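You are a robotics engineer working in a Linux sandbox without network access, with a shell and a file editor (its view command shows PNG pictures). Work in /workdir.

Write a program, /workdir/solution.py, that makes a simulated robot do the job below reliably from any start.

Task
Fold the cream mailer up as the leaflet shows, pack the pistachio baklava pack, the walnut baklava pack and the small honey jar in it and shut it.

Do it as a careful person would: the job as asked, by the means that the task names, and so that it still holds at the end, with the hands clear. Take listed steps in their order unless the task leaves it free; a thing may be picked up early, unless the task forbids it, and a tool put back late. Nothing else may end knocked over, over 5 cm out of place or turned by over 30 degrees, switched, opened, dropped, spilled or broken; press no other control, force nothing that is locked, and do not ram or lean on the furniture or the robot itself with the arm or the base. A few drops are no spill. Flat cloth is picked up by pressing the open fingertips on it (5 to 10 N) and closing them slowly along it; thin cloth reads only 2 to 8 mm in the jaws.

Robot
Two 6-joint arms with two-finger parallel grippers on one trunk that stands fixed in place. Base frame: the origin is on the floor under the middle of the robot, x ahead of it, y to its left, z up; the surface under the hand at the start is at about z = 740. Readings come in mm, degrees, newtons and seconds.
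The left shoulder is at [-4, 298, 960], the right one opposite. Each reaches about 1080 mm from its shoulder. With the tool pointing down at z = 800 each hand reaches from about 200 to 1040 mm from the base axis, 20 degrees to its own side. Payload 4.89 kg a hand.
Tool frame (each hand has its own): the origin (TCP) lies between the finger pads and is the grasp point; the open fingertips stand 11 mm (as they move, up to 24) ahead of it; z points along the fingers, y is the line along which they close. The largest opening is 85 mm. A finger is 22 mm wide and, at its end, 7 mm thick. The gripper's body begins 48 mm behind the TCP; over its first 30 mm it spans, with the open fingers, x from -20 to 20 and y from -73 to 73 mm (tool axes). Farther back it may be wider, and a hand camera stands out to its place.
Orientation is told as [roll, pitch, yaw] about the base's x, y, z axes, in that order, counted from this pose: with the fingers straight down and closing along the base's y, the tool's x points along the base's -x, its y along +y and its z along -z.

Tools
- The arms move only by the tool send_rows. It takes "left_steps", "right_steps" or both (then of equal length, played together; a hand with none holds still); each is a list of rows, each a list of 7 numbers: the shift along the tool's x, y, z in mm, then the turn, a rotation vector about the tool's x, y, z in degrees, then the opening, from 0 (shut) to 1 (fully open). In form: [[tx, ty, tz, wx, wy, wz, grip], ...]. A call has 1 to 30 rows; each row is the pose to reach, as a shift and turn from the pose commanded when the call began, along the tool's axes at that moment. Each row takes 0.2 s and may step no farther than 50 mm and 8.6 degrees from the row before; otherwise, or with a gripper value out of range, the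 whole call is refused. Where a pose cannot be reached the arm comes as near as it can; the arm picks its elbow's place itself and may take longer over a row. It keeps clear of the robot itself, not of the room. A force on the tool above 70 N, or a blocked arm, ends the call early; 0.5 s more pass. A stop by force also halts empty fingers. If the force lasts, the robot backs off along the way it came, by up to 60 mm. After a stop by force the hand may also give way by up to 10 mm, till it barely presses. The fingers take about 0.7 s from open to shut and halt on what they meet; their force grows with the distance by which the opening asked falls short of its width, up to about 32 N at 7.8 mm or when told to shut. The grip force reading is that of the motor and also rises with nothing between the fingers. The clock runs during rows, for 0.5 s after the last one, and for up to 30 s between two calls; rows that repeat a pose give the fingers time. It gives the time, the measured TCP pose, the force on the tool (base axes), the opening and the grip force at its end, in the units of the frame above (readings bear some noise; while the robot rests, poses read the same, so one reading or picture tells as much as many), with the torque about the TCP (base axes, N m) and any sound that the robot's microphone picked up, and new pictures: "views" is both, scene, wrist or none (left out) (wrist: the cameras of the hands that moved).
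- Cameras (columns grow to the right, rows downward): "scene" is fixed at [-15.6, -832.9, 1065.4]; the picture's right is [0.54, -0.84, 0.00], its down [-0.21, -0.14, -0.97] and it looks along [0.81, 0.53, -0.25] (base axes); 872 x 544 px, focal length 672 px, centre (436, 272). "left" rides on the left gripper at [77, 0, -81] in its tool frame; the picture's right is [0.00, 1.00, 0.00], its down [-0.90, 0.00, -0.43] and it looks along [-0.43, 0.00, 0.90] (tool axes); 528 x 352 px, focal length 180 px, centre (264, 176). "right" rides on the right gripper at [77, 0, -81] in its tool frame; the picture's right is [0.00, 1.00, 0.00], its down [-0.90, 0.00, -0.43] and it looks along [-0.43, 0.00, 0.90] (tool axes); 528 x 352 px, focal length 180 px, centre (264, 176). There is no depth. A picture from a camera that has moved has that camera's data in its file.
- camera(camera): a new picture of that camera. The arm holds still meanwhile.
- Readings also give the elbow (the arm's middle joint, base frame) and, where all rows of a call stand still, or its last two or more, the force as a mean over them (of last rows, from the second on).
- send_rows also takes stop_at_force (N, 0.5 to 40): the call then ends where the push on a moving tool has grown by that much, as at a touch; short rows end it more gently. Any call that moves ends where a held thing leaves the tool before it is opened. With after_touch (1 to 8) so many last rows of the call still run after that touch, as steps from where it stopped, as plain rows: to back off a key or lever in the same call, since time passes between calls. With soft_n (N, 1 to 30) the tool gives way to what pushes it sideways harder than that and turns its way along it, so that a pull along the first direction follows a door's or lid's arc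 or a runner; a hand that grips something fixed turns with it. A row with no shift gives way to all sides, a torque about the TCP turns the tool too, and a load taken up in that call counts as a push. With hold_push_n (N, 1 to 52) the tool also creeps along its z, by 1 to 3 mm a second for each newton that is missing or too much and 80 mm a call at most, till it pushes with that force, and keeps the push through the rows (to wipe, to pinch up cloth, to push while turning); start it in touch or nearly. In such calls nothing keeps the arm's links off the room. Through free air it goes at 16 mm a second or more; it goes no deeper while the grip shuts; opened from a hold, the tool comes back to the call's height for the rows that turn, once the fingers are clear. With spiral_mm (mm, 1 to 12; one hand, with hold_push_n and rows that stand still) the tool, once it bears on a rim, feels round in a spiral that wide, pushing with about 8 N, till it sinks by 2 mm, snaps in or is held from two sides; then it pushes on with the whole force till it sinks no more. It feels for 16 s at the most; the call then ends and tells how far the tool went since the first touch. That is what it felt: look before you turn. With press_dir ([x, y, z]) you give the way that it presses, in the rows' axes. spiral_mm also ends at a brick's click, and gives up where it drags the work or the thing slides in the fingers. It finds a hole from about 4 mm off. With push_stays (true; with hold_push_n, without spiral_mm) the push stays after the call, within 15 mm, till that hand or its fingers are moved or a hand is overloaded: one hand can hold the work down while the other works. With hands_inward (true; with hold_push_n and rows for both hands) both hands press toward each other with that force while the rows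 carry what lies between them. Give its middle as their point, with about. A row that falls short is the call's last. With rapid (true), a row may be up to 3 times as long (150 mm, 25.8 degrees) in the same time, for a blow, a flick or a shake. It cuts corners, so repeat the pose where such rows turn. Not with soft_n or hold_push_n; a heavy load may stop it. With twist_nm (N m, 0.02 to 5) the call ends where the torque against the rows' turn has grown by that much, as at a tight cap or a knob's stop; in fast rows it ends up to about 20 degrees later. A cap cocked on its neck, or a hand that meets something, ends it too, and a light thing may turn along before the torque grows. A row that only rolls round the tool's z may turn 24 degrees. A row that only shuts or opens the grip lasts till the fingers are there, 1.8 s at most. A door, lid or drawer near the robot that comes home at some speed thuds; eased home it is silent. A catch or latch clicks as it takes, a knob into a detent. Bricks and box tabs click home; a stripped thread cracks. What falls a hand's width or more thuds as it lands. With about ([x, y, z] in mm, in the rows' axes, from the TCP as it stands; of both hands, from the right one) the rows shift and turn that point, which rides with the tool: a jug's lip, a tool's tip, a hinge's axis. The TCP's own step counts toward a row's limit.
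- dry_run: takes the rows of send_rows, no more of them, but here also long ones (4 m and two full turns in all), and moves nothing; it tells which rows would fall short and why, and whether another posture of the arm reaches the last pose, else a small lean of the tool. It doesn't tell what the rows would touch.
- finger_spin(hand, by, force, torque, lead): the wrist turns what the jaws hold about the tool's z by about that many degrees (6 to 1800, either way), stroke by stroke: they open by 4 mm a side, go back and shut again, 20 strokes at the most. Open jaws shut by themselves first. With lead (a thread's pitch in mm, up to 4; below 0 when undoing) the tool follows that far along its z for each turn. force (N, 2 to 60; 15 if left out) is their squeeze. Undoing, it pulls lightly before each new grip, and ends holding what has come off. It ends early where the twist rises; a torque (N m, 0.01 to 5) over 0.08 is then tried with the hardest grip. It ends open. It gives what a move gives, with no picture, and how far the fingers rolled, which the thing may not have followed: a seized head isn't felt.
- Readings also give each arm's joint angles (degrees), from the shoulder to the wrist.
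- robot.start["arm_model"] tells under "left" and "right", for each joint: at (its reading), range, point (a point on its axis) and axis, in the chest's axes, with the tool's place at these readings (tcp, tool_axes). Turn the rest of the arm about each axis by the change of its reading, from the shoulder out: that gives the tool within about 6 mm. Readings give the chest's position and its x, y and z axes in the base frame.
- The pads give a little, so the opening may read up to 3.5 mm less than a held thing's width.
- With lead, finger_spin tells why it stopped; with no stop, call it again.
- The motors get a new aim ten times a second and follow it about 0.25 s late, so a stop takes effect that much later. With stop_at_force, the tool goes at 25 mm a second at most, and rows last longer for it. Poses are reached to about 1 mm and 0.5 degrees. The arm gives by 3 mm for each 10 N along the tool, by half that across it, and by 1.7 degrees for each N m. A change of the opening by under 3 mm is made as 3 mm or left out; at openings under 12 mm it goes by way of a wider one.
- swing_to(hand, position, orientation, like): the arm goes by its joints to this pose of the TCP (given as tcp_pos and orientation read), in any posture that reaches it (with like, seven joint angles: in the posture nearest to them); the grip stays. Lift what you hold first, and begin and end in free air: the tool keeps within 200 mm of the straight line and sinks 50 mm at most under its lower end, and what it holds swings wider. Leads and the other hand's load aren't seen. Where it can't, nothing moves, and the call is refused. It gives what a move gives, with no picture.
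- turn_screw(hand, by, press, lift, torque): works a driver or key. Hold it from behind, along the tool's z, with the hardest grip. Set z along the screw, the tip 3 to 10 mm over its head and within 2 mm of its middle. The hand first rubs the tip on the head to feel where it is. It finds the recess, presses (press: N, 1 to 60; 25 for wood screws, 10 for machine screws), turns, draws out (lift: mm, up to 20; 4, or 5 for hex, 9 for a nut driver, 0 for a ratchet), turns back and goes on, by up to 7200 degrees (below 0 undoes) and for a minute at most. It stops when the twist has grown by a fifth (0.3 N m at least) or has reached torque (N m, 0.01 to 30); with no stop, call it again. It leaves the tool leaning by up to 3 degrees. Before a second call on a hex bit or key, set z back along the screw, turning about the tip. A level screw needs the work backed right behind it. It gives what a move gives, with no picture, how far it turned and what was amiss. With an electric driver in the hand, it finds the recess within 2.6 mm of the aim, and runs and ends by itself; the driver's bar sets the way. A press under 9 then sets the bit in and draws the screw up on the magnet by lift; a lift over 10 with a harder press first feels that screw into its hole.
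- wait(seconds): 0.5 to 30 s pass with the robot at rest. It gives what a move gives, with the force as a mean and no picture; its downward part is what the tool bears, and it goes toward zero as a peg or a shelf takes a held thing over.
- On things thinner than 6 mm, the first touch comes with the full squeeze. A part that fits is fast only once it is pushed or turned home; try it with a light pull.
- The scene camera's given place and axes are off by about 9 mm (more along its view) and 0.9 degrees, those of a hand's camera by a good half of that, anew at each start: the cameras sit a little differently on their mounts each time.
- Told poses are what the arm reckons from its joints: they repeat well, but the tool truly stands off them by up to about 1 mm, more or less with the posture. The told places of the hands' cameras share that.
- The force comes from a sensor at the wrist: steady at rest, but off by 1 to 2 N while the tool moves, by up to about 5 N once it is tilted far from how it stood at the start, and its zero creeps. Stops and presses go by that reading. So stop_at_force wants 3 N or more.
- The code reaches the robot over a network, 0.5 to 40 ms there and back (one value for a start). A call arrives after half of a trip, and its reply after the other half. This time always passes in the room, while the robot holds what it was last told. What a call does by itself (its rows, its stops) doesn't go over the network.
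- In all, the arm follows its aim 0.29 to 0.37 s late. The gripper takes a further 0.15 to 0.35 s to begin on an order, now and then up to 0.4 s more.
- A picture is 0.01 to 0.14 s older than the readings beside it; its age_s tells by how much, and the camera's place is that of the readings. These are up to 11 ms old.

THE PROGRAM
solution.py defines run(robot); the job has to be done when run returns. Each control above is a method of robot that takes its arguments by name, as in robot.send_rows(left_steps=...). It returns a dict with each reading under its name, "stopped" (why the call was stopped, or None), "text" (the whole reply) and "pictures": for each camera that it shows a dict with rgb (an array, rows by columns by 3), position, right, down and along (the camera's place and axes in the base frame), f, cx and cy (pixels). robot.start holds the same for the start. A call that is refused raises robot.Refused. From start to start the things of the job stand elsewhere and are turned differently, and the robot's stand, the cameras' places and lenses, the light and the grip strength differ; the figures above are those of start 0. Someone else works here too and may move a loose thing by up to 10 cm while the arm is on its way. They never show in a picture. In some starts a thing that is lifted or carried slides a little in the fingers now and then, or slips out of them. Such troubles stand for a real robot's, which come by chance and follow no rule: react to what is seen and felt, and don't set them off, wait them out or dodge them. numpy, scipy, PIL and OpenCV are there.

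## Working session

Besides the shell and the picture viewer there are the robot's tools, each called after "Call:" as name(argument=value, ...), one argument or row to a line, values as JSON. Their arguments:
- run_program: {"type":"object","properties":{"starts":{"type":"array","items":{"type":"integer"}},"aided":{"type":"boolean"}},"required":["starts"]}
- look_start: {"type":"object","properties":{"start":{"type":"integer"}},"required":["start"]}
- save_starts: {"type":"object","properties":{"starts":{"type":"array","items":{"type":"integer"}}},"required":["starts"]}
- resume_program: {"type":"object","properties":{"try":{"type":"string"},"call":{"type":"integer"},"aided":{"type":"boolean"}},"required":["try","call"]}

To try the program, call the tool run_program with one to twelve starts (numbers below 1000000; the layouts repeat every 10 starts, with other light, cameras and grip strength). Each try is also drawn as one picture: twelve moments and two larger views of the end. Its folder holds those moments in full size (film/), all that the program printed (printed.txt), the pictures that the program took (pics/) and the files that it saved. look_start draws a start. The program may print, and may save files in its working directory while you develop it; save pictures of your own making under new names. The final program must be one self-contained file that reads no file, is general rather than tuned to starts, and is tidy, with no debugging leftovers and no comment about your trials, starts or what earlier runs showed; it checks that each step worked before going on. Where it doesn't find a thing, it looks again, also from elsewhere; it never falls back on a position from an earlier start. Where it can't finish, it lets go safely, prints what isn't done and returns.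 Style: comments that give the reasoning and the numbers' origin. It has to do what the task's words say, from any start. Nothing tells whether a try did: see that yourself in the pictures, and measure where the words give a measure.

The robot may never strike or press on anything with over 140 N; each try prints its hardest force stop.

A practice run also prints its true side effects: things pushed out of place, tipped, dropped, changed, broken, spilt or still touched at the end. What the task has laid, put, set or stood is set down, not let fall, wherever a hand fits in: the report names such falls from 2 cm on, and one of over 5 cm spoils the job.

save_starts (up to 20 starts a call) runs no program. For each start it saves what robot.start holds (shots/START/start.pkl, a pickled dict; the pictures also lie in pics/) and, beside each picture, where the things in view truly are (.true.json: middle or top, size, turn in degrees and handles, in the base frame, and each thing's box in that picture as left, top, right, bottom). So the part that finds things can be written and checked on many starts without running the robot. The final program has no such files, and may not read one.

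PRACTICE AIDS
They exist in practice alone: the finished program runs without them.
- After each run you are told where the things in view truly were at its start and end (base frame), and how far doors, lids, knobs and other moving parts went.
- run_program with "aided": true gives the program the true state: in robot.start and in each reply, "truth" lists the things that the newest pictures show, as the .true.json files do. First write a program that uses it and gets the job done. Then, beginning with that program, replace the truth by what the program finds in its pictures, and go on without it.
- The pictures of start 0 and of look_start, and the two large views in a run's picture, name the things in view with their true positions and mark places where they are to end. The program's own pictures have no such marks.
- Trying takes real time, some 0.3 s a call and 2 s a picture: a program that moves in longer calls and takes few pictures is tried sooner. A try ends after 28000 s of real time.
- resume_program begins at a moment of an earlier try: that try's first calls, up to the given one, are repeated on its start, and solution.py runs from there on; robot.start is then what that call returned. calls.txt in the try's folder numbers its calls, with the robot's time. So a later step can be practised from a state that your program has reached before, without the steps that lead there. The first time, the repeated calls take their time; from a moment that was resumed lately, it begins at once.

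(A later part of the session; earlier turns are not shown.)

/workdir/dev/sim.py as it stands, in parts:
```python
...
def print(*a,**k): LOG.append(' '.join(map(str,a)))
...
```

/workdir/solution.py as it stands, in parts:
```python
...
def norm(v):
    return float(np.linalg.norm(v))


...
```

Call:
run_program(
  starts=[70,71,73,76,77],
)

```text
start 70: the program ran to its end; ended at 757 s after 295 calls; force stops 0; side effects: none; picture: runs/102_start70/film.png
truly, at the start (base frame, mm): cream mailer middle [703.0, -388.0, 741.0], turned -131.0 degrees; pistachio baklava pack middle [865.0, -105.0, 754.0], turned -60.0 degrees; cream mailer inside top [706.0, -390.0, 743.0], turned -131.0 degrees; walnut baklava pack middle [1039.0, -184.0, 754.0], turned -22.0 degrees; small honey jar middle [434.0, -520.0, 756.0], turned 113.0 degrees; cream mailer right inner wall middle [579.0, -533.0, 741.0], turned to 0.0 degrees (shut 90.0, open 0.0); cream mailer right wall top middle [600.0, -508.0, 741.0], turned to 0.0 degrees (shut 90.0, open 0.0); cream mailer right front ear middle [563.0, -419.0, 741.0], turned to -0.0 degrees (shut 90.0, open 0.0); cream mailer right outer wall middle [623.0, -482.0, 741.0], turned to -0.0 degrees (shut 90.0, open 0.0); cream mailer left front ear middle [713.0, -245.0, 741.0], turned to -0.0 degrees (shut 90.0, open 0.0); cream mailer right back ear middle [693.0, -531.0, 741.0], turned to 0.0 degrees (shut 90.0, open 0.0); cream mailer front wall middle [638.0, -331.0, 741.0], turned to 0.0 degrees (shut 90.0, open 0.0)
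truly, at the end (base frame, mm): cream mailer middle [705.0, -317.0, 741.0], turned -107.0 degrees; pistachio baklava pack middle [724.0, -273.0, 757.0], turned -17.0 degrees; cream mailer inside top [709.0, -318.0, 743.0], turned -107.0 degrees; walnut baklava pack middle [709.0, -315.0, 757.0], turned -17.0 degrees; small honey jar middle [686.0, -365.0, 759.0], turned -137.0 degrees; cream mailer right wall top middle [679.0, -403.0, 802.0], turned to 92.0 degrees (shut 90.0, open 0.0); cream mailer front wall middle [651.0, -301.0, 772.0], turned to 89.5 degrees (shut 90.0, open 0.0); cream mailer tuck flap middle [654.0, -301.0, 771.0], turned to 88.1 degrees (shut 90.0, open 0.0); cream mailer right lid wing middle [682.0, -396.0, 778.0], turned to 89.0 degrees (shut 90.0, open 0.0); cream mailer lid middle [706.0, -317.0, 800.0], turned to 91.5 degrees (shut 90.0, open 0.0); cream mailer right outer wall middle [678.0, -407.0, 772.0], turned to 89.6 degrees (shut 90.0, open 0.0); cream mailer right inner wall middle [680.0, -400.0, 772.0], turned to 87.3 degrees (shut 90.0, open 0.0); cream mailer left wall top middle [731.0, -231.0, 803.0], turned to 89.3 degrees (shut 90.0, open 0.0); cream mailer left lid wing middle [730.0, -239.0, 778.0], turned to 89.0 degrees (shut 90.0, open 0.0); cream mailer left inner wall middle [730.0, -235.0, 773.0], turned to 90.0 degrees (shut 90.0, open 0.0); cream mailer back wall middle [759.0, -334.0, 772.0], turned to 90.9 degrees (shut 90.0, open 0.0)
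truly, parts that move: cream mailer right inner wall turns from 90 (shut) to 0 (open) degrees: 0 at the start, -0.1 to 108.8 on the way, 87.3 at the end; cream mailer right wall top turns from 90 (shut) to 0 (open) degrees: 0 at the start, 0 to 99 on the way, 92 at the end; cream mailer right front ear turns from 90 (shut) to 0 (open) degrees: -0 at the start, -29.9 to 162.2 on the way, 89.5 at the end; cream mailer right outer wall turns from 90 (shut) to 0 (open) degrees: -0 at the start, -0 to 90.4 on the way, 89.6 at the end; cream mailer left front ear turns from 90 (shut) to 0 (open) degrees: -0 at the start, -29.9 to 162.8 on the way, 89.5 at the end; cream mailer right back ear turns from 90 (shut) to 0 (open) degrees: 0 at the start, -48.7 to 159.5 on the way, 89.5 at the end; cream mailer front wall turns from 90 (shut) to 0 (open) degrees: 0 at the start, 0 to 147.5 on the way, 89.5 at the end; cream mailer back wall turns from 90 (shut) to 0 (open) degrees: -0 at the start, -1.5 to 152 on the way, 90.9 at the end
Done: the mailer is folded, packed and shut.

start 71: the program ran to its end; ended at 764 s after 298 calls; force stops 0; side effects: none; picture: runs/102_start71/film.png
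truly, at the start (base frame, mm): cream mailer middle [747.0, -359.0, 741.0], turned -119.0 degrees; pistachio baklava pack middle [940.0, -162.0, 754.0], turned 164.0 degrees; cream mailer inside top [750.0, -361.0, 743.0], turned -119.0 degrees; walnut baklava pack middle [988.0, -287.0, 754.0], turned -177.0 degrees; small honey jar middle [407.0, -549.0, 756.0], turned 0.0 degrees; cream mailer right inner wall middle [654.0, -526.0, 741.0], turned to 0.0 degrees (shut 90.0, open 0.0); cream mailer right wall top middle [670.0, -497.0, 741.0], turned to 0.0 degrees (shut 90.0, open 0.0); cream mailer right front ear middle [616.0, -418.0, 741.0], turned to -0.0 degrees (shut 90.0, open 0.0); cream mailer right outer wall middle [687.0, -468.0, 741.0], turned to -0.0 degrees (shut 90.0, open 0.0); cream mailer right back ear middle [766.0, -501.0, 741.0], turned to 0.0 degrees (shut 90.0, open 0.0); cream mailer front wall middle [671.0, -317.0, 741.0], turned to 0.0 degrees (shut 90.0, open 0.0); cream mailer right lid wing middle [847.0, -534.0, 741.0], turned to 0.0 degrees (shut 90.0, open 0.0); cream mailer back wall middle [823.0, -401.0, 741.0], turned to -0.0 degrees (shut 90.0, open 0.0); cream mailer lid middle [898.0, -443.0, 741.0], turned to -0.0 degrees (shut 90.0, open 0.0); cream mailer left front ear middle [728.0, -217.0, 741.0], turned to -0.0 degrees (shut 90.0, open 0.0); cream mailer left outer wall middle [807.0, -251.0, 741.0], turned to -0.0 degrees (shut 90.0, open 0.0)
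truly, at the end (base frame, mm): cream mailer middle [723.0, -318.0, 741.0], turned -109.0 degrees; pistachio baklava pack middle [741.0, -269.0, 757.0], turned 161.0 degrees; cream mailer inside top [727.0, -319.0, 743.0], turned -109.0 degrees; walnut baklava pack middle [723.0, -311.0, 757.0], turned 160.0 degrees; small honey jar middle [701.0, -363.0, 759.0], turned 99.0 degrees; cream mailer right wall top middle [693.0, -403.0, 802.0], turned to 90.9 degrees (shut 90.0, open 0.0); cream mailer front wall middle [669.0, -299.0, 772.0], turned to 89.0 degrees (shut 90.0, open 0.0); cream mailer tuck flap middle [672.0, -300.0, 772.0], turned to 88.0 degrees (shut 90.0, open 0.0); cream mailer right lid wing middle [697.0, -396.0, 778.0], turned to 89.0 degrees (shut 90.0, open 0.0); cream mailer lid middle [724.0, -318.0, 801.0], turned to 91.5 degrees (shut 90.0, open 0.0); cream mailer right outer wall middle [692.0, -406.0, 772.0], turned to 89.5 degrees (shut 90.0, open 0.0); cream mailer right inner wall middle [694.0, -399.0, 772.0], turned to 88.5 degrees (shut 90.0, open 0.0); cream mailer left wall top middle [753.0, -232.0, 802.0], turned to 90.6 degrees (shut 90.0, open 0.0); cream mailer left lid wing middle [751.0, -240.0, 778.0], turned to 89.0 degrees (shut 90.0, open 0.0); cream mailer left inner wall middle [751.0, -236.0, 772.0], turned to 88.7 degrees (shut 90.0, open 0.0); cream mailer back wall middle [776.0, -336.0, 772.0], turned to 90.5 degrees (shut 90.0, open 0.0)
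truly, parts that move: cream mailer right inner wall turns from 90 (shut) to 0 (open) degrees: 0 at the start, -0.1 to 107.9 on the way, 88.5 at the end; cream mailer right wall top turns from 90 (shut) to 0 (open) degrees: 0 at the start, 0 to 98.8 on the way, 90.9 at the end; cream mailer right front ear turns from 90 (shut) to 0 (open) degrees: -0 at the start, -45.4 to 163.7 on the way, 89.5 at the end; cream mailer right outer wall turns from 90 (shut) to 0 (open) degrees: -0 at the start, -0 to 90.4 on the way, 89.5 at the end; cream mailer right back ear turns from 90 (shut) to 0 (open) degrees: 0 at the start, -40.4 to 160 on the way, 89.5 at the end; cream mailer front wall turns from 90 (shut) to 0 (open) degrees: 0 at the start, 0 to 151.1 on the way, 89 at the end; cream mailer right lid wing turns from 90 (shut) to 0 (open) degrees: 0 at the start, 0 to 93.1 on the way, 89 at the end; cream mailer back wall turns from 90 (shut) to 0 (open) degrees: -0 at the start, -1.5 to 149.9 on the way, 90.5 at the end
Done: the mailer is folded, packed and shut.

start 73: the program ran to its end; ended at 783 s after 310 calls; force stops 0; side effects: none; picture: runs/102_start73/film.png
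truly, at the start (base frame, mm): cream mailer middle [660.0, -375.0, 741.0], turned -128.0 degrees; pistachio baklava pack middle [987.0, -53.0, 754.0], turned 8.0 degrees; cream mailer inside top [663.0, -377.0, 743.0], turned -128.0 degrees; walnut baklava pack middle [1085.0, -209.0, 754.0], turned 170.0 degrees; small honey jar middle [465.0, -541.0, 756.0], turned -106.0 degrees; cream mailer right front ear middle [522.0, -414.0, 741.0], turned to -0.0 degrees (shut 90.0, open 0.0); cream mailer right outer wall middle [584.0, -473.0, 741.0], turned to -0.0 degrees (shut 90.0, open 0.0); cream mailer right wall top middle [564.0, -500.0, 741.0], turned to 0.0 degrees (shut 90.0, open 0.0); cream mailer right inner wall middle [543.0, -527.0, 741.0], turned to 0.0 degrees (shut 90.0, open 0.0); cream mailer front wall middle [591.0, -322.0, 741.0], turned to 0.0 degrees (shut 90.0, open 0.0); cream mailer right back ear middle [658.0, -518.0, 741.0], turned to 0.0 degrees (shut 90.0, open 0.0); cream mailer back wall middle [729.0, -428.0, 741.0], turned to -0.0 degrees (shut 90.0, open 0.0); cream mailer left front ear middle [662.0, -232.0, 741.0], turned to -0.0 degrees (shut 90.0, open 0.0); cream mailer left outer wall middle [735.0, -277.0, 741.0], turned to -0.0 degrees (shut 90.0, open 0.0); cream mailer right lid wing middle [733.0, -563.0, 741.0], turned to 0.0 degrees (shut 90.0, open 0.0); cream mailer left wall top middle [756.0, -250.0, 741.0], turned to 0.0 degrees (shut 90.0, open 0.0)
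truly, at the end (base frame, mm): cream mailer middle [718.0, -302.0, 741.0], turned -107.0 degrees; pistachio baklava pack middle [733.0, -256.0, 757.0], turned -17.0 degrees; cream mailer inside top [721.0, -304.0, 743.0], turned -107.0 degrees; walnut baklava pack middle [719.0, -298.0, 757.0], turned 163.0 degrees; small honey jar middle [688.0, -344.0, 759.0], turned -4.0 degrees; cream mailer right wall top middle [692.0, -389.0, 803.0], turned to 87.0 degrees (shut 90.0, open 0.0); cream mailer front wall middle [663.0, -286.0, 772.0], turned to 89.5 degrees (shut 90.0, open 0.0); cream mailer tuck flap middle [666.0, -287.0, 771.0], turned to 88.1 degrees (shut 90.0, open 0.0); cream mailer right lid wing middle [695.0, -382.0, 778.0], turned to 89.0 degrees (shut 90.0, open 0.0); cream mailer lid middle [718.0, -303.0, 800.0], turned to 91.5 degrees (shut 90.0, open 0.0); cream mailer right inner wall middle [693.0, -385.0, 773.0], turned to 92.3 degrees (shut 90.0, open 0.0); cream mailer right outer wall middle [691.0, -392.0, 772.0], turned to 89.6 degrees (shut 90.0, open 0.0); cream mailer left wall top middle [743.0, -216.0, 802.0], turned to 90.9 degrees (shut 90.0, open 0.0); cream mailer left lid wing middle [742.0, -224.0, 778.0], turned to 89.0 degrees (shut 90.0, open 0.0); cream mailer left inner wall middle [742.0, -220.0, 772.0], turned to 88.4 degrees (shut 90.0, open 0.0); cream mailer back wall middle [771.0, -318.0, 772.0], turned to 90.9 degrees (shut 90.0, open 0.0)
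truly, parts that move: cream mailer right front ear turns from 90 (shut) to 0 (open) degrees: -0 at the start, -28.2 to 162 on the way, 89.5 at the end; cream mailer right outer wall turns from 90 (shut) to 0 (open) degrees: -0 at the start, -0 to 90.4 on the way, 89.6 at the end; cream mailer right wall top turns from 90 (shut) to 0 (open) degrees: 0 at the start, -0.1 to 98.7 on the way, 87 at the end; cream mailer right inner wall turns from 90 (shut) to 0 (open) degrees: 0 at the start, 0 to 109.9 on the way, 92.3 at the end; cream mailer front wall turns from 90 (shut) to 0 (open) degrees: 0 at the start, 0 to 147.1 on the way, 89.5 at the end; cream mailer right back ear turns from 90 (shut) to 0 (open) degrees: 0 at the start, -27.9 to 159.3 on the way, 89.5 at the end; cream mailer back wall turns from 90 (shut) to 0 (open) degrees: -0 at the start, -1.5 to 147 on the way, 90.9 at the end; cream mailer left front ear turns from 90 (shut) to 0 (open) degrees: -0 at the start, -28.2 to 163.1 on the way, 89.5 at the end
Done: the mailer is folded, packed and shut.

start 76: the program ran to its end; ended at 685 s after 250 calls; force stops 0; side effects: none; picture: runs/102_start76/film.png
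truly, at the start (base frame, mm): cream mailer middle [781.0, 328.0, 741.0], turned -118.0 degrees; pistachio baklava pack middle [862.0, 684.0, 754.0], turned 170.0 degrees; cream mailer inside top [785.0, 326.0, 743.0], turned -118.0 degrees; walnut baklava pack middle [806.0, 579.0, 754.0], turned 102.0 degrees; small honey jar middle [786.0, -65.0, 756.0], turned 94.0 degrees; cream mailer right inner wall middle [691.0, 159.0, 741.0], turned to 0.0 degrees (shut 90.0, open 0.0); cream mailer right wall top middle [707.0, 189.0, 741.0], turned to 0.0 degrees (shut 90.0, open 0.0); cream mailer right outer wall middle [723.0, 219.0, 741.0], turned to -0.0 degrees (shut 90.0, open 0.0); cream mailer right front ear middle [651.0, 267.0, 741.0], turned to -0.0 degrees (shut 90.0, open 0.0); cream mailer right back ear middle [802.0, 186.0, 741.0], turned to 0.0 degrees (shut 90.0, open 0.0); cream mailer front wall middle [705.0, 369.0, 742.0], turned to 0.0 degrees (shut 90.0, open 0.0); cream mailer left front ear middle [760.0, 470.0, 742.0], turned to -0.0 degrees (shut 90.0, open 0.0)
truly, at the end (base frame, mm): cream mailer front wall middle [709.0, 150.0, 772.0], turned to 89.5 degrees (shut 90.0, open 0.0); cream mailer left wall top middle [762.0, 242.0, 803.0], turned to 88.4 degrees (shut 90.0, open 0.0); cream mailer tuck flap middle [712.0, 150.0, 771.0], turned to 88.1 degrees (shut 90.0, open 0.0); cream mailer left lid wing middle [763.0, 235.0, 778.0], turned to 89.0 degrees (shut 90.0, open 0.0); cream mailer left outer wall middle [762.0, 246.0, 772.0], turned to 89.5 degrees (shut 90.0, open 0.0); cream mailer left inner wall middle [762.0, 239.0, 773.0], turned to 90.9 degrees (shut 90.0, open 0.0); cream mailer lid middle [766.0, 152.0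, 800.0], turned to 91.5 degrees (shut 90.0, open 0.0); cream mailer right wall top middle [770.0, 62.0, 803.0], turned to 90.2 degrees (shut 90.0, open 0.0); cream mailer right inner wall middle [769.0, 66.0, 772.0], turned to 89.1 degrees (shut 90.0, open 0.0); cream mailer right outer wall middle [770.0, 59.0, 772.0], turned to 89.5 degrees (shut 90.0, open 0.0)
truly, parts that move: cream mailer right inner wall turns from 90 (shut) to 0 (open) degrees: 0 at the start, 0 to 110.3 on the way, 89.1 at the end; cream mailer right wall top turns from 90 (shut) to 0 (open) degrees: 0 at the start, 0 to 98.3 on the way, 90.2 at the end; cream mailer right outer wall turns from 90 (shut) to 0 (open) degrees: -0 at the start, -0 to 90.4 on the way, 89.5 at the end; cream mailer right front ear turns from 90 (shut) to 0 (open) degrees: -0 at the start, -31.1 to 164.4 on the way, 89.5 at the end; cream mailer right back ear turns from 90 (shut) to 0 (open) degrees: 0 at the start, -44.1 to 162 on the way, 89.5 at the end; cream mailer front wall turns from 90 (shut) to 0 (open) degrees: 0 at the start, 0 to 147.7 on the way, 89.5 at the end; cream mailer left front ear turns from 90 (shut) to 0 (open) degrees: -0 at the start, -31.1 to 162.6 on the way, 89.5 at the end; cream mailer back wall turns from 90 (shut) to 0 (open) degrees: 0 at the start, -1 to 150.8 on the way, 90.9 at the end
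Done: the mailer is folded, packed and shut.

start 77: the program ran to its end; ended at 713 s after 262 calls; force stops 0; side effects: none; picture: runs/102_start77/film.png
truly, at the start (base frame, mm): cream mailer middle [787.0, 249.0, 741.0], turned -83.0 degrees; pistachio baklava pack middle [735.0, 582.0, 754.0], turned -75.0 degrees; cream mailer inside top [791.0, 250.0, 743.0], turned -83.0 degrees; walnut baklava pack middle [901.0, 619.0, 754.0], turned -10.0 degrees; small honey jar middle [741.0, -57.0, 756.0], turned -45.0 degrees; cream mailer left front ear middle [688.0, 352.0, 741.0], turned to -0.0 degrees (shut 90.0, open 0.0); cream mailer left inner wall middle [763.0, 439.0, 741.0], turned to 0.0 degrees (shut 90.0, open 0.0); cream mailer right front ear middle [717.0, 124.0, 741.0], turned to -0.0 degrees (shut 90.0, open 0.0); cream mailer left wall top middle [767.0, 406.0, 741.0], turned to 0.0 degrees (shut 90.0, open 0.0); cream mailer left outer wall middle [772.0, 372.0, 741.0], turned to -0.0 degrees (shut 90.0, open 0.0); cream mailer front wall middle [701.0, 238.0, 741.0], turned to 0.0 degrees (shut 90.0, open 0.0); cream mailer right inner wall middle [811.0, 60.0, 741.0], turned to 0.0 degrees (shut 90.0, open 0.0); cream mailer right wall top middle [807.0, 93.0, 741.0], turned to 0.0 degrees (shut 90.0, open 0.0); cream mailer right outer wall middle [803.0, 126.0, 741.0], turned to -0.0 degrees (shut 90.0, open 0.0); cream mailer left back ear middle [858.0, 374.0, 741.0], turned to 0.0 degrees (shut 90.0, open 0.0)
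truly, at the end (base frame, mm): cream mailer middle [714.0, 188.0, 741.0], turned -90.0 degrees; cream mailer front wall middle [657.0, 188.0, 772.0], turned to 89.5 degrees (shut 90.0, open 0.0); cream mailer tuck flap middle [660.0, 188.0, 771.0], turned to 88.1 degrees (shut 90.0, open 0.0); cream mailer left wall top middle [715.0, 278.0, 803.0], turned to 88.1 degrees (shut 90.0, open 0.0); cream mailer lid middle [715.0, 188.0, 800.0], turned to 91.5 degrees (shut 90.0, open 0.0); cream mailer left lid wing middle [716.0, 270.0, 778.0], turned to 89.0 degrees (shut 90.0, open 0.0); cream mailer left inner wall middle [715.0, 274.0, 773.0], turned to 91.2 degrees (shut 90.0, open 0.0); cream mailer left outer wall middle [715.0, 281.0, 772.0], turned to 89.5 degrees (shut 90.0, open 0.0); cream mailer right wall top middle [713.0, 97.0, 802.0], turned to 92.3 degrees (shut 90.0, open 0.0); cream mailer right inner wall middle [714.0, 101.0, 772.0], turned to 87.0 degrees (shut 90.0, open 0.0); cream mailer right outer wall middle [713.0, 94.0, 772.0], turned to 89.6 degrees (shut 90.0, open 0.0)
truly, parts that move: cream mailer left front ear turns from 90 (shut) to 0 (open) degrees: -0 at the start, -44.6 to 161.5 on the way, 89.5 at the end; cream mailer left inner wall turns from 90 (shut) to 0 (open) degrees: 0 at the start, 0 to 109.5 on the way, 91.2 at the end; cream mailer right front ear turns from 90 (shut) to 0 (open) degrees: -0 at the start, -44.6 to 162.2 on the way, 89.5 at the end; cream mailer left wall top turns from 90 (shut) to 0 (open) degrees: 0 at the start, -0.1 to 98.8 on the way, 88.1 at the end; cream mailer left outer wall turns from 90 (shut) to 0 (open) degrees: -0 at the start, -0 to 90.4 on the way, 89.5 at the end; cream mailer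 front wall turns from 90 (shut) to 0 (open) degrees: 0 at the start, 0 to 150.9 on the way, 89.5 at the end; cream mailer right inner wall turns from 90 (shut) to 0 (open) degrees: 0 at the start, 0 to 108.2 on the way, 87 at the end; cream mailer right wall top turns from 90 (shut) to 0 (open) degrees: 0 at the start, 0 to 98.7 on the way, 92.3 at the end
Done: the mailer is folded, packed and shut.
```

Call:
run_program(
  starts=[74,75,78,79,82],
)

```text
start 74: the program ran to its end; ended at 836 s after 337 calls; force stops 0; side effects: none; picture: runs/103_start74/film.png
truly, at the start (base frame, mm): cream mailer middle [746.0, -295.0, 741.0], turned -159.0 degrees; pistachio baklava pack middle [946.0, -122.0, 754.0], turned 64.0 degrees; cream mailer inside top [748.0, -298.0, 743.0], turned -159.0 degrees; walnut baklava pack middle [1064.0, -196.0, 754.0], turned 4.0 degrees; small honey jar middle [574.0, -590.0, 756.0], turned 45.0 degrees; cream mailer right back ear middle [670.0, -416.0, 741.0], turned to 0.0 degrees (shut 90.0, open 0.0); cream mailer right lid wing middle [711.0, -494.0, 741.0], turned to 0.0 degrees (shut 90.0, open 0.0); cream mailer right inner wall middle [568.0, -363.0, 741.0], turned to 0.0 degrees (shut 90.0, open 0.0); cream mailer right wall top middle [599.0, -351.0, 741.0], turned to 0.0 degrees (shut 90.0, open 0.0); cream mailer right outer wall middle [631.0, -339.0, 741.0], turned to -0.0 degrees (shut 90.0, open 0.0); cream mailer back wall middle [778.0, -376.0, 741.0], turned to -0.0 degrees (shut 90.0, open 0.0); cream mailer lid middle [808.0, -456.0, 741.0], turned to -0.0 degrees (shut 90.0, open 0.0); cream mailer right front ear middle [609.0, -256.0, 741.0], turned to -0.0 degrees (shut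 90.0, open 0.0); cream mailer tuck flap middle [837.0, -532.0, 741.0], turned to -0.0 degrees (shut 90.0, open 0.0); cream mailer front wall middle [715.0, -214.0, 741.0], turned to 0.0 degrees (shut 90.0, open 0.0); cream mailer left front ear middle [823.0, -174.0, 741.0], turned to -0.0 degrees (shut 90.0, open 0.0)
truly, at the end (base frame, mm): cream mailer middle [705.0, -319.0, 741.0], turned -106.0 degrees; pistachio baklava pack middle [719.0, -269.0, 757.0], turned -17.0 degrees; cream mailer inside top [709.0, -320.0, 743.0], turned -106.0 degrees; walnut baklava pack middle [705.0, -312.0, 757.0], turned -17.0 degrees; small honey jar middle [680.0, -360.0, 759.0], turned 86.0 degrees; cream mailer right wall top middle [680.0, -406.0, 802.0], turned to 91.1 degrees (shut 90.0, open 0.0); cream mailer front wall middle [651.0, -303.0, 772.0], turned to 89.5 degrees (shut 90.0, open 0.0); cream mailer tuck flap middle [654.0, -304.0, 771.0], turned to 88.1 degrees (shut 90.0, open 0.0); cream mailer lid middle [706.0, -320.0, 800.0], turned to 91.5 degrees (shut 90.0, open 0.0); cream mailer right lid wing middle [683.0, -399.0, 778.0], turned to 89.0 degrees (shut 90.0, open 0.0); cream mailer right outer wall middle [679.0, -409.0, 772.0], turned to 89.5 degrees (shut 90.0, open 0.0); cream mailer right inner wall middle [681.0, -402.0, 772.0], turned to 88.2 degrees (shut 90.0, open 0.0); cream mailer left wall top middle [730.0, -233.0, 802.0], turned to 92.6 degrees (shut 90.0, open 0.0); cream mailer left lid wing middle [729.0, -241.0, 778.0], turned to 89.0 degrees (shut 90.0, open 0.0); cream mailer left inner wall middle [729.0, -236.0, 772.0], turned to 86.7 degrees (shut 90.0, open 0.0); cream mailer back wall middle [759.0, -335.0, 772.0], turned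 to 90.9 degrees (shut 90.0, open 0.0)
truly, parts that move: cream mailer right back ear turns from 90 (shut) to 0 (open) degrees: 0 at the start, -27.5 to 159 on the way, 89.5 at the end; cream mailer right lid wing turns from 90 (shut) to 0 (open) degrees: 0 at the start, 0 to 93.7 on the way, 89 at the end; cream mailer right inner wall turns from 90 (shut) to 0 (open) degrees: 0 at the start, -0.2 to 111.3 on the way, 88.2 at the end; cream mailer right wall top turns from 90 (shut) to 0 (open) degrees: 0 at the start, -0.1 to 98.7 on the way, 91.1 at the end; cream mailer right outer wall turns from 90 (shut) to 0 (open) degrees: -0 at the start, -0 to 90.4 on the way, 89.5 at the end; cream mailer back wall turns from 90 (shut) to 0 (open) degrees: -0 at the start, -1.5 to 146.3 on the way, 90.9 at the end; cream mailer lid turns from 90 (shut) to 0 (open) degrees: -0 at the start, -19.4 to 91.5 on the way, 91.5 at the end; cream mailer right front ear turns from 90 (shut) to 0 (open) degrees: -0 at the start, -37.6 to 164.8 on the way, 89.5 at the end
Done: the mailer is folded, packed and shut.

start 75: the program ran to its end; ended at 767 s after 292 calls; force stops 0; side effects: none; picture: runs/103_start75/film.png
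truly, at the start (base frame, mm): cream mailer middle [705.0, -354.0, 741.0], turned -163.0 degrees; pistachio baklava pack middle [904.0, -58.0, 754.0], turned 48.0 degrees; cream mailer inside top [706.0, -357.0, 743.0], turned -163.0 degrees; walnut baklava pack middle [941.0, -171.0, 754.0], turned 137.0 degrees; small honey jar middle [526.0, -590.0, 756.0], turned -117.0 degrees; cream mailer right inner wall middle [522.0, -411.0, 741.0], turned to 0.0 degrees (shut 90.0, open 0.0); cream mailer right wall top middle [554.0, -401.0, 741.0], turned to 0.0 degrees (shut 90.0, open 0.0); cream mailer right outer wall middle [586.0, -391.0, 741.0], turned to -0.0 degrees (shut 90.0, open 0.0); cream mailer right back ear middle [621.0, -470.0, 741.0], turned to 0.0 degrees (shut 90.0, open 0.0); cream mailer right front ear middle [569.0, -306.0, 741.0], turned to -0.0 degrees (shut 90.0, open 0.0); cream mailer right lid wing middle [657.0, -550.0, 741.0], turned to 0.0 degrees (shut 90.0, open 0.0); cream mailer back wall middle [731.0, -437.0, 741.0], turned to -0.0 degrees (shut 90.0, open 0.0); cream mailer front wall middle [679.0, -271.0, 741.0], turned to 0.0 degrees (shut 90.0, open 0.0); cream mailer lid middle [756.0, -518.0, 741.0], turned to -0.0 degrees (shut 90.0, open 0.0); cream mailer left front ear middle [789.0, -237.0, 741.0], turned to -0.0 degrees (shut 90.0, open 0.0); cream mailer tuck flap middle [781.0, -596.0, 741.0], turned to -0.0 degrees (shut 90.0, open 0.0)
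truly, at the end (base frame, mm): cream mailer middle [702.0, -319.0, 741.0], turned -107.0 degrees; pistachio baklava pack middle [713.0, -272.0, 757.0], turned -18.0 degrees; cream mailer inside top [706.0, -320.0, 743.0], turned -107.0 degrees; walnut baklava pack middle [698.0, -313.0, 757.0], turned 162.0 degrees; small honey jar middle [673.0, -358.0, 759.0], turned -14.0 degrees; cream mailer right wall top middle [676.0, -405.0, 803.0], turned to 89.6 degrees (shut 90.0, open 0.0); cream mailer front wall middle [648.0, -302.0, 772.0], turned to 89.5 degrees (shut 90.0, open 0.0); cream mailer tuck flap middle [651.0, -303.0, 771.0], turned to 88.1 degrees (shut 90.0, open 0.0); cream mailer right lid wing middle [679.0, -398.0, 778.0], turned to 89.0 degrees (shut 90.0, open 0.0); cream mailer lid middle [703.0, -319.0, 800.0], turned to 91.5 degrees (shut 90.0, open 0.0); cream mailer right outer wall middle [675.0, -408.0, 772.0], turned to 89.5 degrees (shut 90.0, open 0.0); cream mailer right inner wall middle [677.0, -401.0, 773.0], turned to 89.7 degrees (shut 90.0, open 0.0); cream mailer left wall top middle [729.0, -233.0, 802.0], turned to 91.7 degrees (shut 90.0, open 0.0); cream mailer left lid wing middle [727.0, -240.0, 778.0], turned to 89.0 degrees (shut 90.0, open 0.0); cream mailer left inner wall middle [728.0, -236.0, 772.0], turned to 87.7 degrees (shut 90.0, open 0.0); cream mailer back wall middle [756.0, -335.0, 772.0], turned to 90.9 degrees (shut 90.0, open 0.0)
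truly, parts that move: cream mailer right inner wall turns from 90 (shut) to 0 (open) degrees: 0 at the start, 0 to 109.3 on the way, 89.7 at the end; cream mailer right wall top turns from 90 (shut) to 0 (open) degrees: 0 at the start, 0 to 98.5 on the way, 89.6 at the end; cream mailer right outer wall turns from 90 (shut) to 0 (open) degrees: -0 at the start, -0 to 90.4 on the way, 89.5 at the end; cream mailer right back ear turns from 90 (shut) to 0 (open) degrees: 0 at the start, -42 to 159.6 on the way, 89.5 at the end; cream mailer right front ear turns from 90 (shut) to 0 (open) degrees: -0 at the start, -49.8 to 163.7 on the way, 89.5 at the end; cream mailer right lid wing turns from 90 (shut) to 0 (open) degrees: 0 at the start, 0 to 93.5 on the way, 89 at the end; cream mailer back wall turns from 90 (shut) to 0 (open) degrees: -0 at the start, -1.4 to 150.3 on the way, 90.9 at the end; cream mailer front wall turns from 90 (shut) to 0 (open) degrees: 0 at the start, 0 to 152.3 on the way, 89.5 at the end
Done: the mailer is folded, packed and shut.

start 78: the program ran to its end; ended at 783 s after 296 calls; force stops 0; side effects: none; picture: runs/103_start78/film.png
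truly, at the start (base frame, mm): cream mailer middle [699.0, -322.0, 741.0], turned -126.0 degrees; pistachio baklava pack middle [934.0, -87.0, 754.0], turned -95.0 degrees; cream mailer inside top [702.0, -324.0, 743.0], turned -126.0 degrees; walnut baklava pack middle [978.0, -278.0, 754.0], turned -11.0 degrees; small honey jar middle [618.0, -639.0, 756.0], turned -164.0 degrees; cream mailer right inner wall middle [587.0, -477.0, 741.0], turned to 0.0 degrees (shut 90.0, open 0.0); cream mailer right wall top middle [607.0, -450.0, 741.0], turned to 0.0 degrees (shut 90.0, open 0.0); cream mailer right front ear middle [562.0, -365.0, 741.0], turned to -0.0 degrees (shut 90.0, open 0.0); cream mailer right outer wall middle [626.0, -422.0, 741.0], turned to -0.0 degrees (shut 90.0, open 0.0); cream mailer left front ear middle [697.0, -178.0, 741.0], turned to -0.0 degrees (shut 90.0, open 0.0); cream mailer left inner wall middle [811.0, -167.0, 741.0], turned to 0.0 degrees (shut 90.0, open 0.0); cream mailer right back ear middle [701.0, -465.0, 741.0], turned to 0.0 degrees (shut 90.0, open 0.0); cream mailer left wall top middle [791.0, -194.0, 741.0], turned to 0.0 degrees (shut 90.0, open 0.0); cream mailer left outer wall middle [772.0, -221.0, 741.0], turned to -0.0 degrees (shut 90.0, open 0.0); cream mailer front wall middle [629.0, -271.0, 741.0], turned to 0.0 degrees (shut 90.0, open 0.0); cream mailer right lid wing middle [778.0, -508.0, 741.0], turned to 0.0 degrees (shut 90.0, open 0.0)
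truly, at the end (base frame, mm): cream mailer middle [706.0, -319.0, 741.0], turned -107.0 degrees; pistachio baklava pack middle [720.0, -270.0, 757.0], turned 163.0 degrees; cream mailer inside top [710.0, -320.0, 743.0], turned -107.0 degrees; walnut baklava pack middle [707.0, -313.0, 757.0], turned -17.0 degrees; small honey jar middle [681.0, -361.0, 759.0], turned -60.0 degrees; cream mailer right wall top middle [680.0, -405.0, 802.0], turned to 90.8 degrees (shut 90.0, open 0.0); cream mailer front wall middle [652.0, -302.0, 772.0], turned to 89.5 degrees (shut 90.0, open 0.0); cream mailer tuck flap middle [655.0, -303.0, 771.0], turned to 88.1 degrees (shut 90.0, open 0.0); cream mailer lid middle [707.0, -319.0, 800.0], turned to 91.5 degrees (shut 90.0, open 0.0); cream mailer right lid wing middle [684.0, -398.0, 778.0], turned to 89.0 degrees (shut 90.0, open 0.0); cream mailer right outer wall middle [679.0, -408.0, 772.0], turned to 89.5 degrees (shut 90.0, open 0.0); cream mailer right inner wall middle [682.0, -401.0, 772.0], turned to 88.5 degrees (shut 90.0, open 0.0); cream mailer left wall top middle [732.0, -232.0, 802.0], turned to 91.3 degrees (shut 90.0, open 0.0); cream mailer left lid wing middle [731.0, -240.0, 778.0], turned to 89.0 degrees (shut 90.0, open 0.0); cream mailer left inner wall middle [731.0, -236.0, 772.0], turned to 88.1 degrees (shut 90.0, open 0.0); cream mailer back wall middle [760.0, -335.0, 772.0], turned to 90.9 degrees (shut 90.0, open 0.0)
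truly, parts that move: cream mailer right inner wall turns from 90 (shut) to 0 (open) degrees: 0 at the start, -0.1 to 108.7 on the way, 88.5 at the end; cream mailer right wall top turns from 90 (shut) to 0 (open) degrees: 0 at the start, 0 to 98.7 on the way, 90.8 at the end; cream mailer right front ear turns from 90 (shut) to 0 (open) degrees: -0 at the start, -36.2 to 162.2 on the way, 89.5 at the end; cream mailer right outer wall turns from 90 (shut) to 0 (open) degrees: -0 at the start, -0 to 90.4 on the way, 89.5 at the end; cream mailer left front ear turns from 90 (shut) to 0 (open) degrees: -0 at the start, -36.2 to 163.9 on the way, 89.5 at the end; cream mailer left inner wall turns from 90 (shut) to 0 (open) degrees: 0 at the start, 0 to 109.4 on the way, 88.1 at the end; cream mailer right back ear turns from 90 (shut) to 0 (open) degrees: 0 at the start, -29.1 to 159.1 on the way, 89.5 at the end; cream mailer left wall top turns from 90 (shut) to 0 (open) degrees: 0 at the start, 0 to 98.9 on the way, 91.3 at the end
Done: the mailer is folded, packed and shut.

start 79: the program ran to its end; ended at 714 s after 263 calls; force stops 0; side effects: none; picture: runs/103_start79/film.png
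truly, at the start (base frame, mm): cream mailer middle [746.0, 281.0, 741.0], turned -82.0 degrees; pistachio baklava pack middle [931.0, 489.0, 754.0], turned 4.0 degrees; cream mailer inside top [750.0, 281.0, 743.0], turned -82.0 degrees; walnut baklava pack middle [735.0, 563.0, 754.0], turned 151.0 degrees; small honey jar middle [735.0, 10.0, 756.0], turned -177.0 degrees; cream mailer left front ear middle [645.0, 383.0, 741.0], turned to -0.0 degrees (shut 90.0, open 0.0); cream mailer left inner wall middle [719.0, 470.0, 741.0], turned to 0.0 degrees (shut 90.0, open 0.0); cream mailer left wall top middle [724.0, 437.0, 741.0], turned to 0.0 degrees (shut 90.0, open 0.0); cream mailer left outer wall middle [728.0, 404.0, 741.0], turned to -0.0 degrees (shut 90.0, open 0.0); cream mailer front wall middle [660.0, 269.0, 741.0], turned to 0.0 degrees (shut 90.0, open 0.0); cream mailer right front ear middle [677.0, 155.0, 741.0], turned to -0.0 degrees (shut 90.0, open 0.0); cream mailer right inner wall middle [772.0, 92.0, 741.0], turned to 0.0 degrees (shut 90.0, open 0.0); cream mailer left back ear middle [815.0, 407.0, 741.0], turned to 0.0 degrees (shut 90.0, open 0.0); cream mailer right wall top middle [767.0, 125.0, 741.0], turned to 0.0 degrees (shut 90.0, open 0.0); cream mailer right outer wall middle [763.0, 158.0, 741.0], turned to -0.0 degrees (shut 90.0, open 0.0); cream mailer back wall middle [832.0, 293.0, 741.0], turned to -0.0 degrees (shut 90.0, open 0.0)
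truly, at the end (base frame, mm): cream mailer middle [710.0, 238.0, 741.0], turned -90.0 degrees; cream mailer front wall middle [653.0, 238.0, 772.0], turned to 89.5 degrees (shut 90.0, open 0.0); cream mailer tuck flap middle [656.0, 238.0, 771.0], turned to 88.1 degrees (shut 90.0, open 0.0); cream mailer left wall top middle [710.0, 328.0, 803.0], turned to 87.7 degrees (shut 90.0, open 0.0); cream mailer lid middle [711.0, 238.0, 800.0], turned to 91.5 degrees (shut 90.0, open 0.0); cream mailer left lid wing middle [711.0, 320.0, 778.0], turned to 89.0 degrees (shut 90.0, open 0.0); cream mailer left inner wall middle [710.0, 324.0, 773.0], turned to 91.6 degrees (shut 90.0, open 0.0); cream mailer left outer wall middle [710.0, 331.0, 772.0], turned to 89.5 degrees (shut 90.0, open 0.0); cream mailer right wall top middle [710.0, 148.0, 802.0], turned to 91.6 degrees (shut 90.0, open 0.0); cream mailer right lid wing middle [711.0, 155.0, 778.0], turned to 89.0 degrees (shut 90.0, open 0.0); cream mailer right inner wall middle [710.0, 151.0, 772.0], turned to 87.7 degrees (shut 90.0, open 0.0); cream mailer right outer wall middle [710.0, 144.0, 772.0], turned to 89.6 degrees (shut 90.0, open 0.0); cream mailer back wall middle [766.0, 238.0, 772.0], turned to 90.9 degrees (shut 90.0, open 0.0)
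truly, parts that move: cream mailer left front ear turns from 90 (shut) to 0 (open) degrees: -0 at the start, -34.3 to 161.6 on the way, 89.5 at the end; cream mailer left inner wall turns from 90 (shut) to 0 (open) degrees: 0 at the start, 0 to 109.2 on the way, 91.6 at the end; cream mailer left wall top turns from 90 (shut) to 0 (open) degrees: 0 at the start, -0.1 to 98.5 on the way, 87.7 at the end; cream mailer left outer wall turns from 90 (shut) to 0 (open) degrees: -0 at the start, -0 to 90.4 on the way, 89.5 at the end; cream mailer front wall turns from 90 (shut) to 0 (open) degrees: 0 at the start, 0 to 148.4 on the way, 89.5 at the end; cream mailer right front ear turns from 90 (shut) to 0 (open) degrees: -0 at the start, -34.3 to 163.3 on the way, 89.5 at the end; cream mailer right inner wall turns from 90 (shut) to 0 (open) degrees: 0 at the start, 0 to 109.7 on the way, 87.7 at the end; cream mailer left back ear turns from 90 (shut) to 0 (open) degrees: 0 at the start, -27.3 to 161.1 on the way, 89.5 at the end
Done: the mailer is folded, packed and shut.

start 82: the program ran to its end; ended at 770 s after 299 calls; force stops 0; side effects: none; picture: runs/103_start82/film.png
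truly, at the start (base frame, mm): cream mailer middle [796.0, 337.0, 741.0], turned -107.0 degrees; pistachio baklava pack middle [742.0, 548.0, 754.0], turned -100.0 degrees; cream mailer inside top [799.0, 336.0, 743.0], turned -107.0 degrees; walnut baklava pack middle [858.0, 596.0, 754.0], turned 177.0 degrees; small honey jar middle [963.0, -67.0, 756.0], turned 180.0 degrees; cream mailer right inner wall middle [738.0, 155.0, 741.0], turned to 0.0 degrees (shut 90.0, open 0.0); cream mailer right wall top middle [748.0, 186.0, 741.0], turned to 0.0 degrees (shut 90.0, open 0.0); cream mailer right front ear middle [680.0, 253.0, 741.0], turned to -0.0 degrees (shut 90.0, open 0.0); cream mailer right outer wall middle [759.0, 219.0, 741.0], turned to -0.0 degrees (shut 90.0, open 0.0); cream mailer right back ear middle [843.0, 202.0, 741.0], turned to 0.0 degrees (shut 90.0, open 0.0); cream mailer front wall middle [713.0, 363.0, 741.0], turned to 0.0 degrees (shut 90.0, open 0.0); cream mailer left front ear middle [748.0, 472.0, 741.0], turned to -0.0 degrees (shut 90.0, open 0.0)
truly, at the end (base frame, mm): cream mailer middle [767.0, 123.0, 741.0], turned -87.0 degrees; cream mailer left wall top middle [763.0, 213.0, 803.0], turned to 88.3 degrees (shut 90.0, open 0.0); cream mailer front wall middle [710.0, 121.0, 772.0], turned to 89.5 degrees (shut 90.0, open 0.0); cream mailer tuck flap middle [713.0, 121.0, 771.0], turned to 88.1 degrees (shut 90.0, open 0.0); cream mailer left lid wing middle [764.0, 206.0, 778.0], turned to 89.0 degrees (shut 90.0, open 0.0); cream mailer left outer wall middle [763.0, 217.0, 772.0], turned to 89.5 degrees (shut 90.0, open 0.0); cream mailer left inner wall middle [763.0, 210.0, 773.0], turned to 91.0 degrees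 (shut 90.0, open 0.0); cream mailer lid middle [768.0, 123.0, 800.0], turned to 91.5 degrees (shut 90.0, open 0.0); cream mailer right wall top middle [771.0, 33.0, 802.0], turned to 93.1 degrees (shut 90.0, open 0.0); cream mailer right lid wing middle [772.0, 41.0, 778.0], turned to 89.0 degrees (shut 90.0, open 0.0)
truly, parts that move: cream mailer right inner wall turns from 90 (shut) to 0 (open) degrees: 0 at the start, 0 to 107.1 on the way, 86.3 at the end; cream mailer right wall top turns from 90 (shut) to 0 (open) degrees: 0 at the start, 0 to 99 on the way, 93.1 at the end; cream mailer right front ear turns from 90 (shut) to 0 (open) degrees: -0 at the start, -31.1 to 162.5 on the way, 89.5 at the end; cream mailer right outer wall turns from 90 (shut) to 0 (open) degrees: -0 at the start, -0 to 90.2 on the way, 89.6 at the end; cream mailer right back ear turns from 90 (shut) to 0 (open) degrees: 0 at the start, -19.2 to 160.4 on the way, 89.5 at the end; cream mailer front wall turns from 90 (shut) to 0 (open) degrees: 0 at the start, 0 to 147.7 on the way, 89.5 at the end; cream mailer left front ear turns from 90 (shut) to 0 (open) degrees: -0 at the start, -31.1 to 164.5 on the way, 89.5 at the end; cream mailer back wall turns from 90 (shut) to 0 (open) degrees: -0 at the start, -1.2 to 143.3 on the way, 90.9 at the end
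Done: the mailer is folded, packed and shut.
```

```bash
cd /workdir && cmp solution.py dev/final_v102.py && echo same; python3 - <<'E'
import glob,os,json,numpy as np
from PIL import Image,ImageDraw
for r in sorted(glob.glob('runs/10[0-3]_start*')):
    E=[]
    for f in sorted(glob.glob(r+'/pics/*.json')):
        if 'true' in f: continue
        d=json.load(open(f)); d=d if 'position' in d else d.get('camera',d)
        E.append((os.path.basename(f)[:-5],np.array(d['position'],float)))
    # the all-round look after a slip is the only one with the eye 300 (or 270, 320) above the table twice in a row, 130+ apart
    hits=[a[0] for a,b in zip(E,E[1:]) if a[0][4:]==b[0][4:] and all(min(abs(p[1][2]-740-h) for h in (300,270,320,280))<9 for p in (a,b)) and 100<np.linalg.norm(a[1]-b[1])<240 and int(b[0][:3])-int(a[0][:3])<=3]
    print(r[5:],len(E),hits)
runs=sorted(glob.glob('runs/10[23]_start*'))
W=Image.new('RGB',(5*260,4*190))
for i,r in enumerate(runs):
    P=sorted(glob.glob(r+'/pics/*.png'))
    for k,p in enumerate((P[-4],P[-1])):
        im=Image.open(p).convert('RGB').crop((164,60,364,207)).resize((260,190),Image.LANCZOS)
        ImageDraw.Draw(im).text((3,3),r[-7:],fill='yellow')
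        W.paste(im,(i%5*260,(i//5*2+k)*190))
W.save('view/inside20.png')
E
```

```text
same
100_start60 45 ['004_left', '006_left']
100_start61 52 ['004_left', '006_left', '232_right', '234_right']
100_start63 46 []
100_start66 44 []
100_start67 40 []
101_start64 53 []
101_start65 47 ['004_left', '006_left']
101_start68 51 ['006_left']
101_start69 47 []
101_start72 51 ['004_right', '006_right', '257_left', '259_left']
102_start70 48 ['004_left', '006_left']
102_start71 48 ['004_left', '006_left']
102_start73 51 ['237_right', '239_right']
102_start76 38 ['004_right']
102_start77 42 ['004_right']
103_start74 57 ['004_left', '006_left', '080_right', '082_right']
103_start75 49 ['004_left', '006_left']
103_start78 49 []
103_start79 44 []
103_start82 49 ['004_right', '006_right']
```

View /workdir/view/inside20.png

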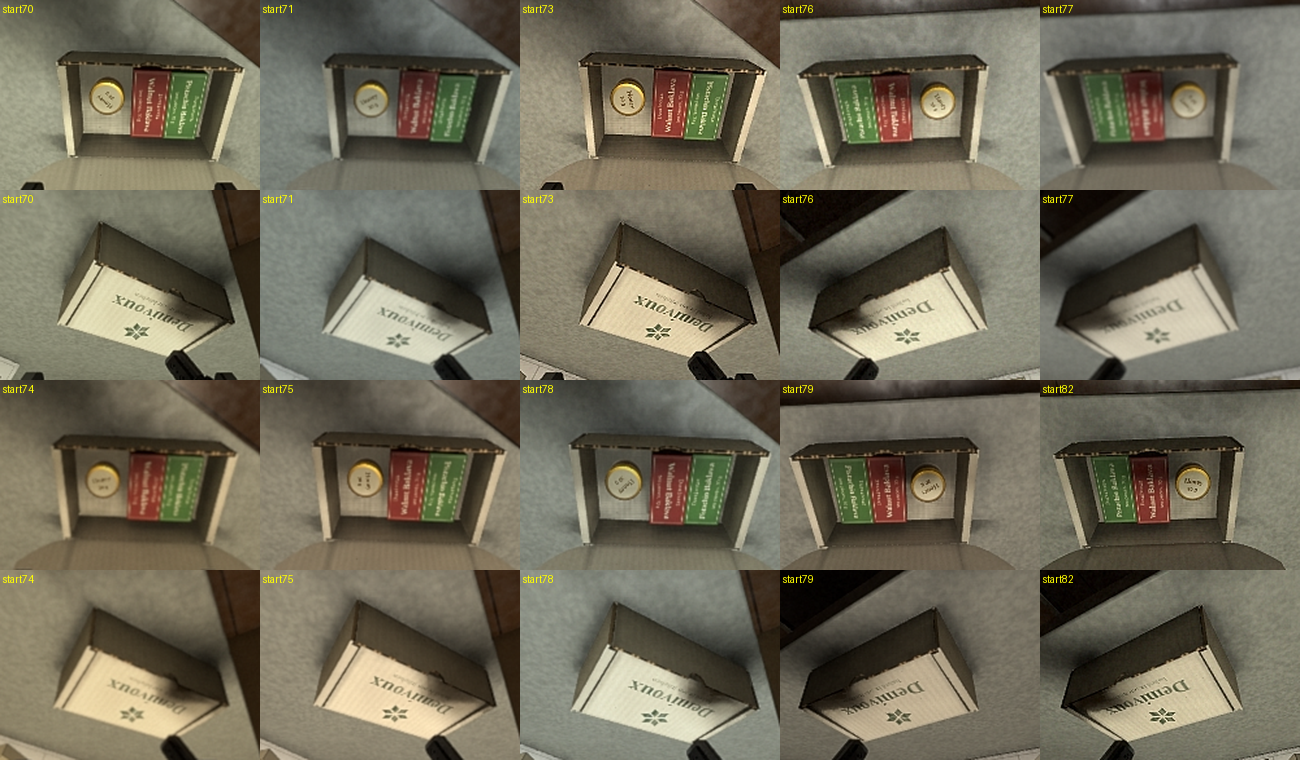

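```bash
cd /workdir && python3 - <<'E'
import glob,os
from PIL import Image,ImageDraw
W=Image.new('RGB',(3*420,2*280))
for row,(r,tag) in enumerate((('runs/102_start73','237_right'),('runs/103_start74','080_right'))):
    P=sorted(glob.glob(r+'/pics/*.png')); i=[os.path.basename(p)[:-4] for p in P].index(tag)
    for k,p in enumerate((P[i-2],P[i-1],P[i+2])):
        im=Image.open(p).convert('RGB').resize((420,280)); ImageDraw.Draw(im).text((3,3),r[-7:]+' '+os.path.basename(p),fill='yellow'); W.paste(im,(k*420,row*280))
W.save('view/slips.png')
E
for r in 102_start73:195:222 103_start74:55:85; do IFS=: read a b c <<<"$r"; awk -v b=$b -v c=$c '{d=$2-p; p=$2; if($1>=b&&$1<=c) printf "%s:%s%.1f ", $1, substr($4,1,1), d}' runs/$a/calls.txt; echo; done
```

```text
195:s1.3 196:s2.5 197:c0.0 198:s4.1 199:c0.0 200:s2.7 201:c0.0 202:s1.5 203:s1.6 204:c0.0 205:s1.4 206:s1.6 207:c0.1 208:s1.3 209:s2.4 210:s2.1 211:s1.8 212:s6.4 213:s4.1 214:s1.9 215:s1.7 216:s1.8 217:s1.3 218:s1.7 219:c0.0 220:s5.8 221:s3.2 222:s2.9 
55:s2.4 56:s2.1 57:s1.4 58:s1.5 59:s1.8 60:s1.3 61:s3.3 62:c0.0 63:s4.1 64:c0.0 65:s2.7 66:c0.0 67:s1.6 68:s2.1 69:c0.0 70:s1.5 71:s2.1 72:c0.0 73:s1.3 74:s2.5 75:s1.9 76:s1.8 77:s3.5 78:s2.1 79:s1.8 80:s1.5 81:s1.8 82:c0.0 83:s2.0 84:s2.6 85:s1.4 
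```

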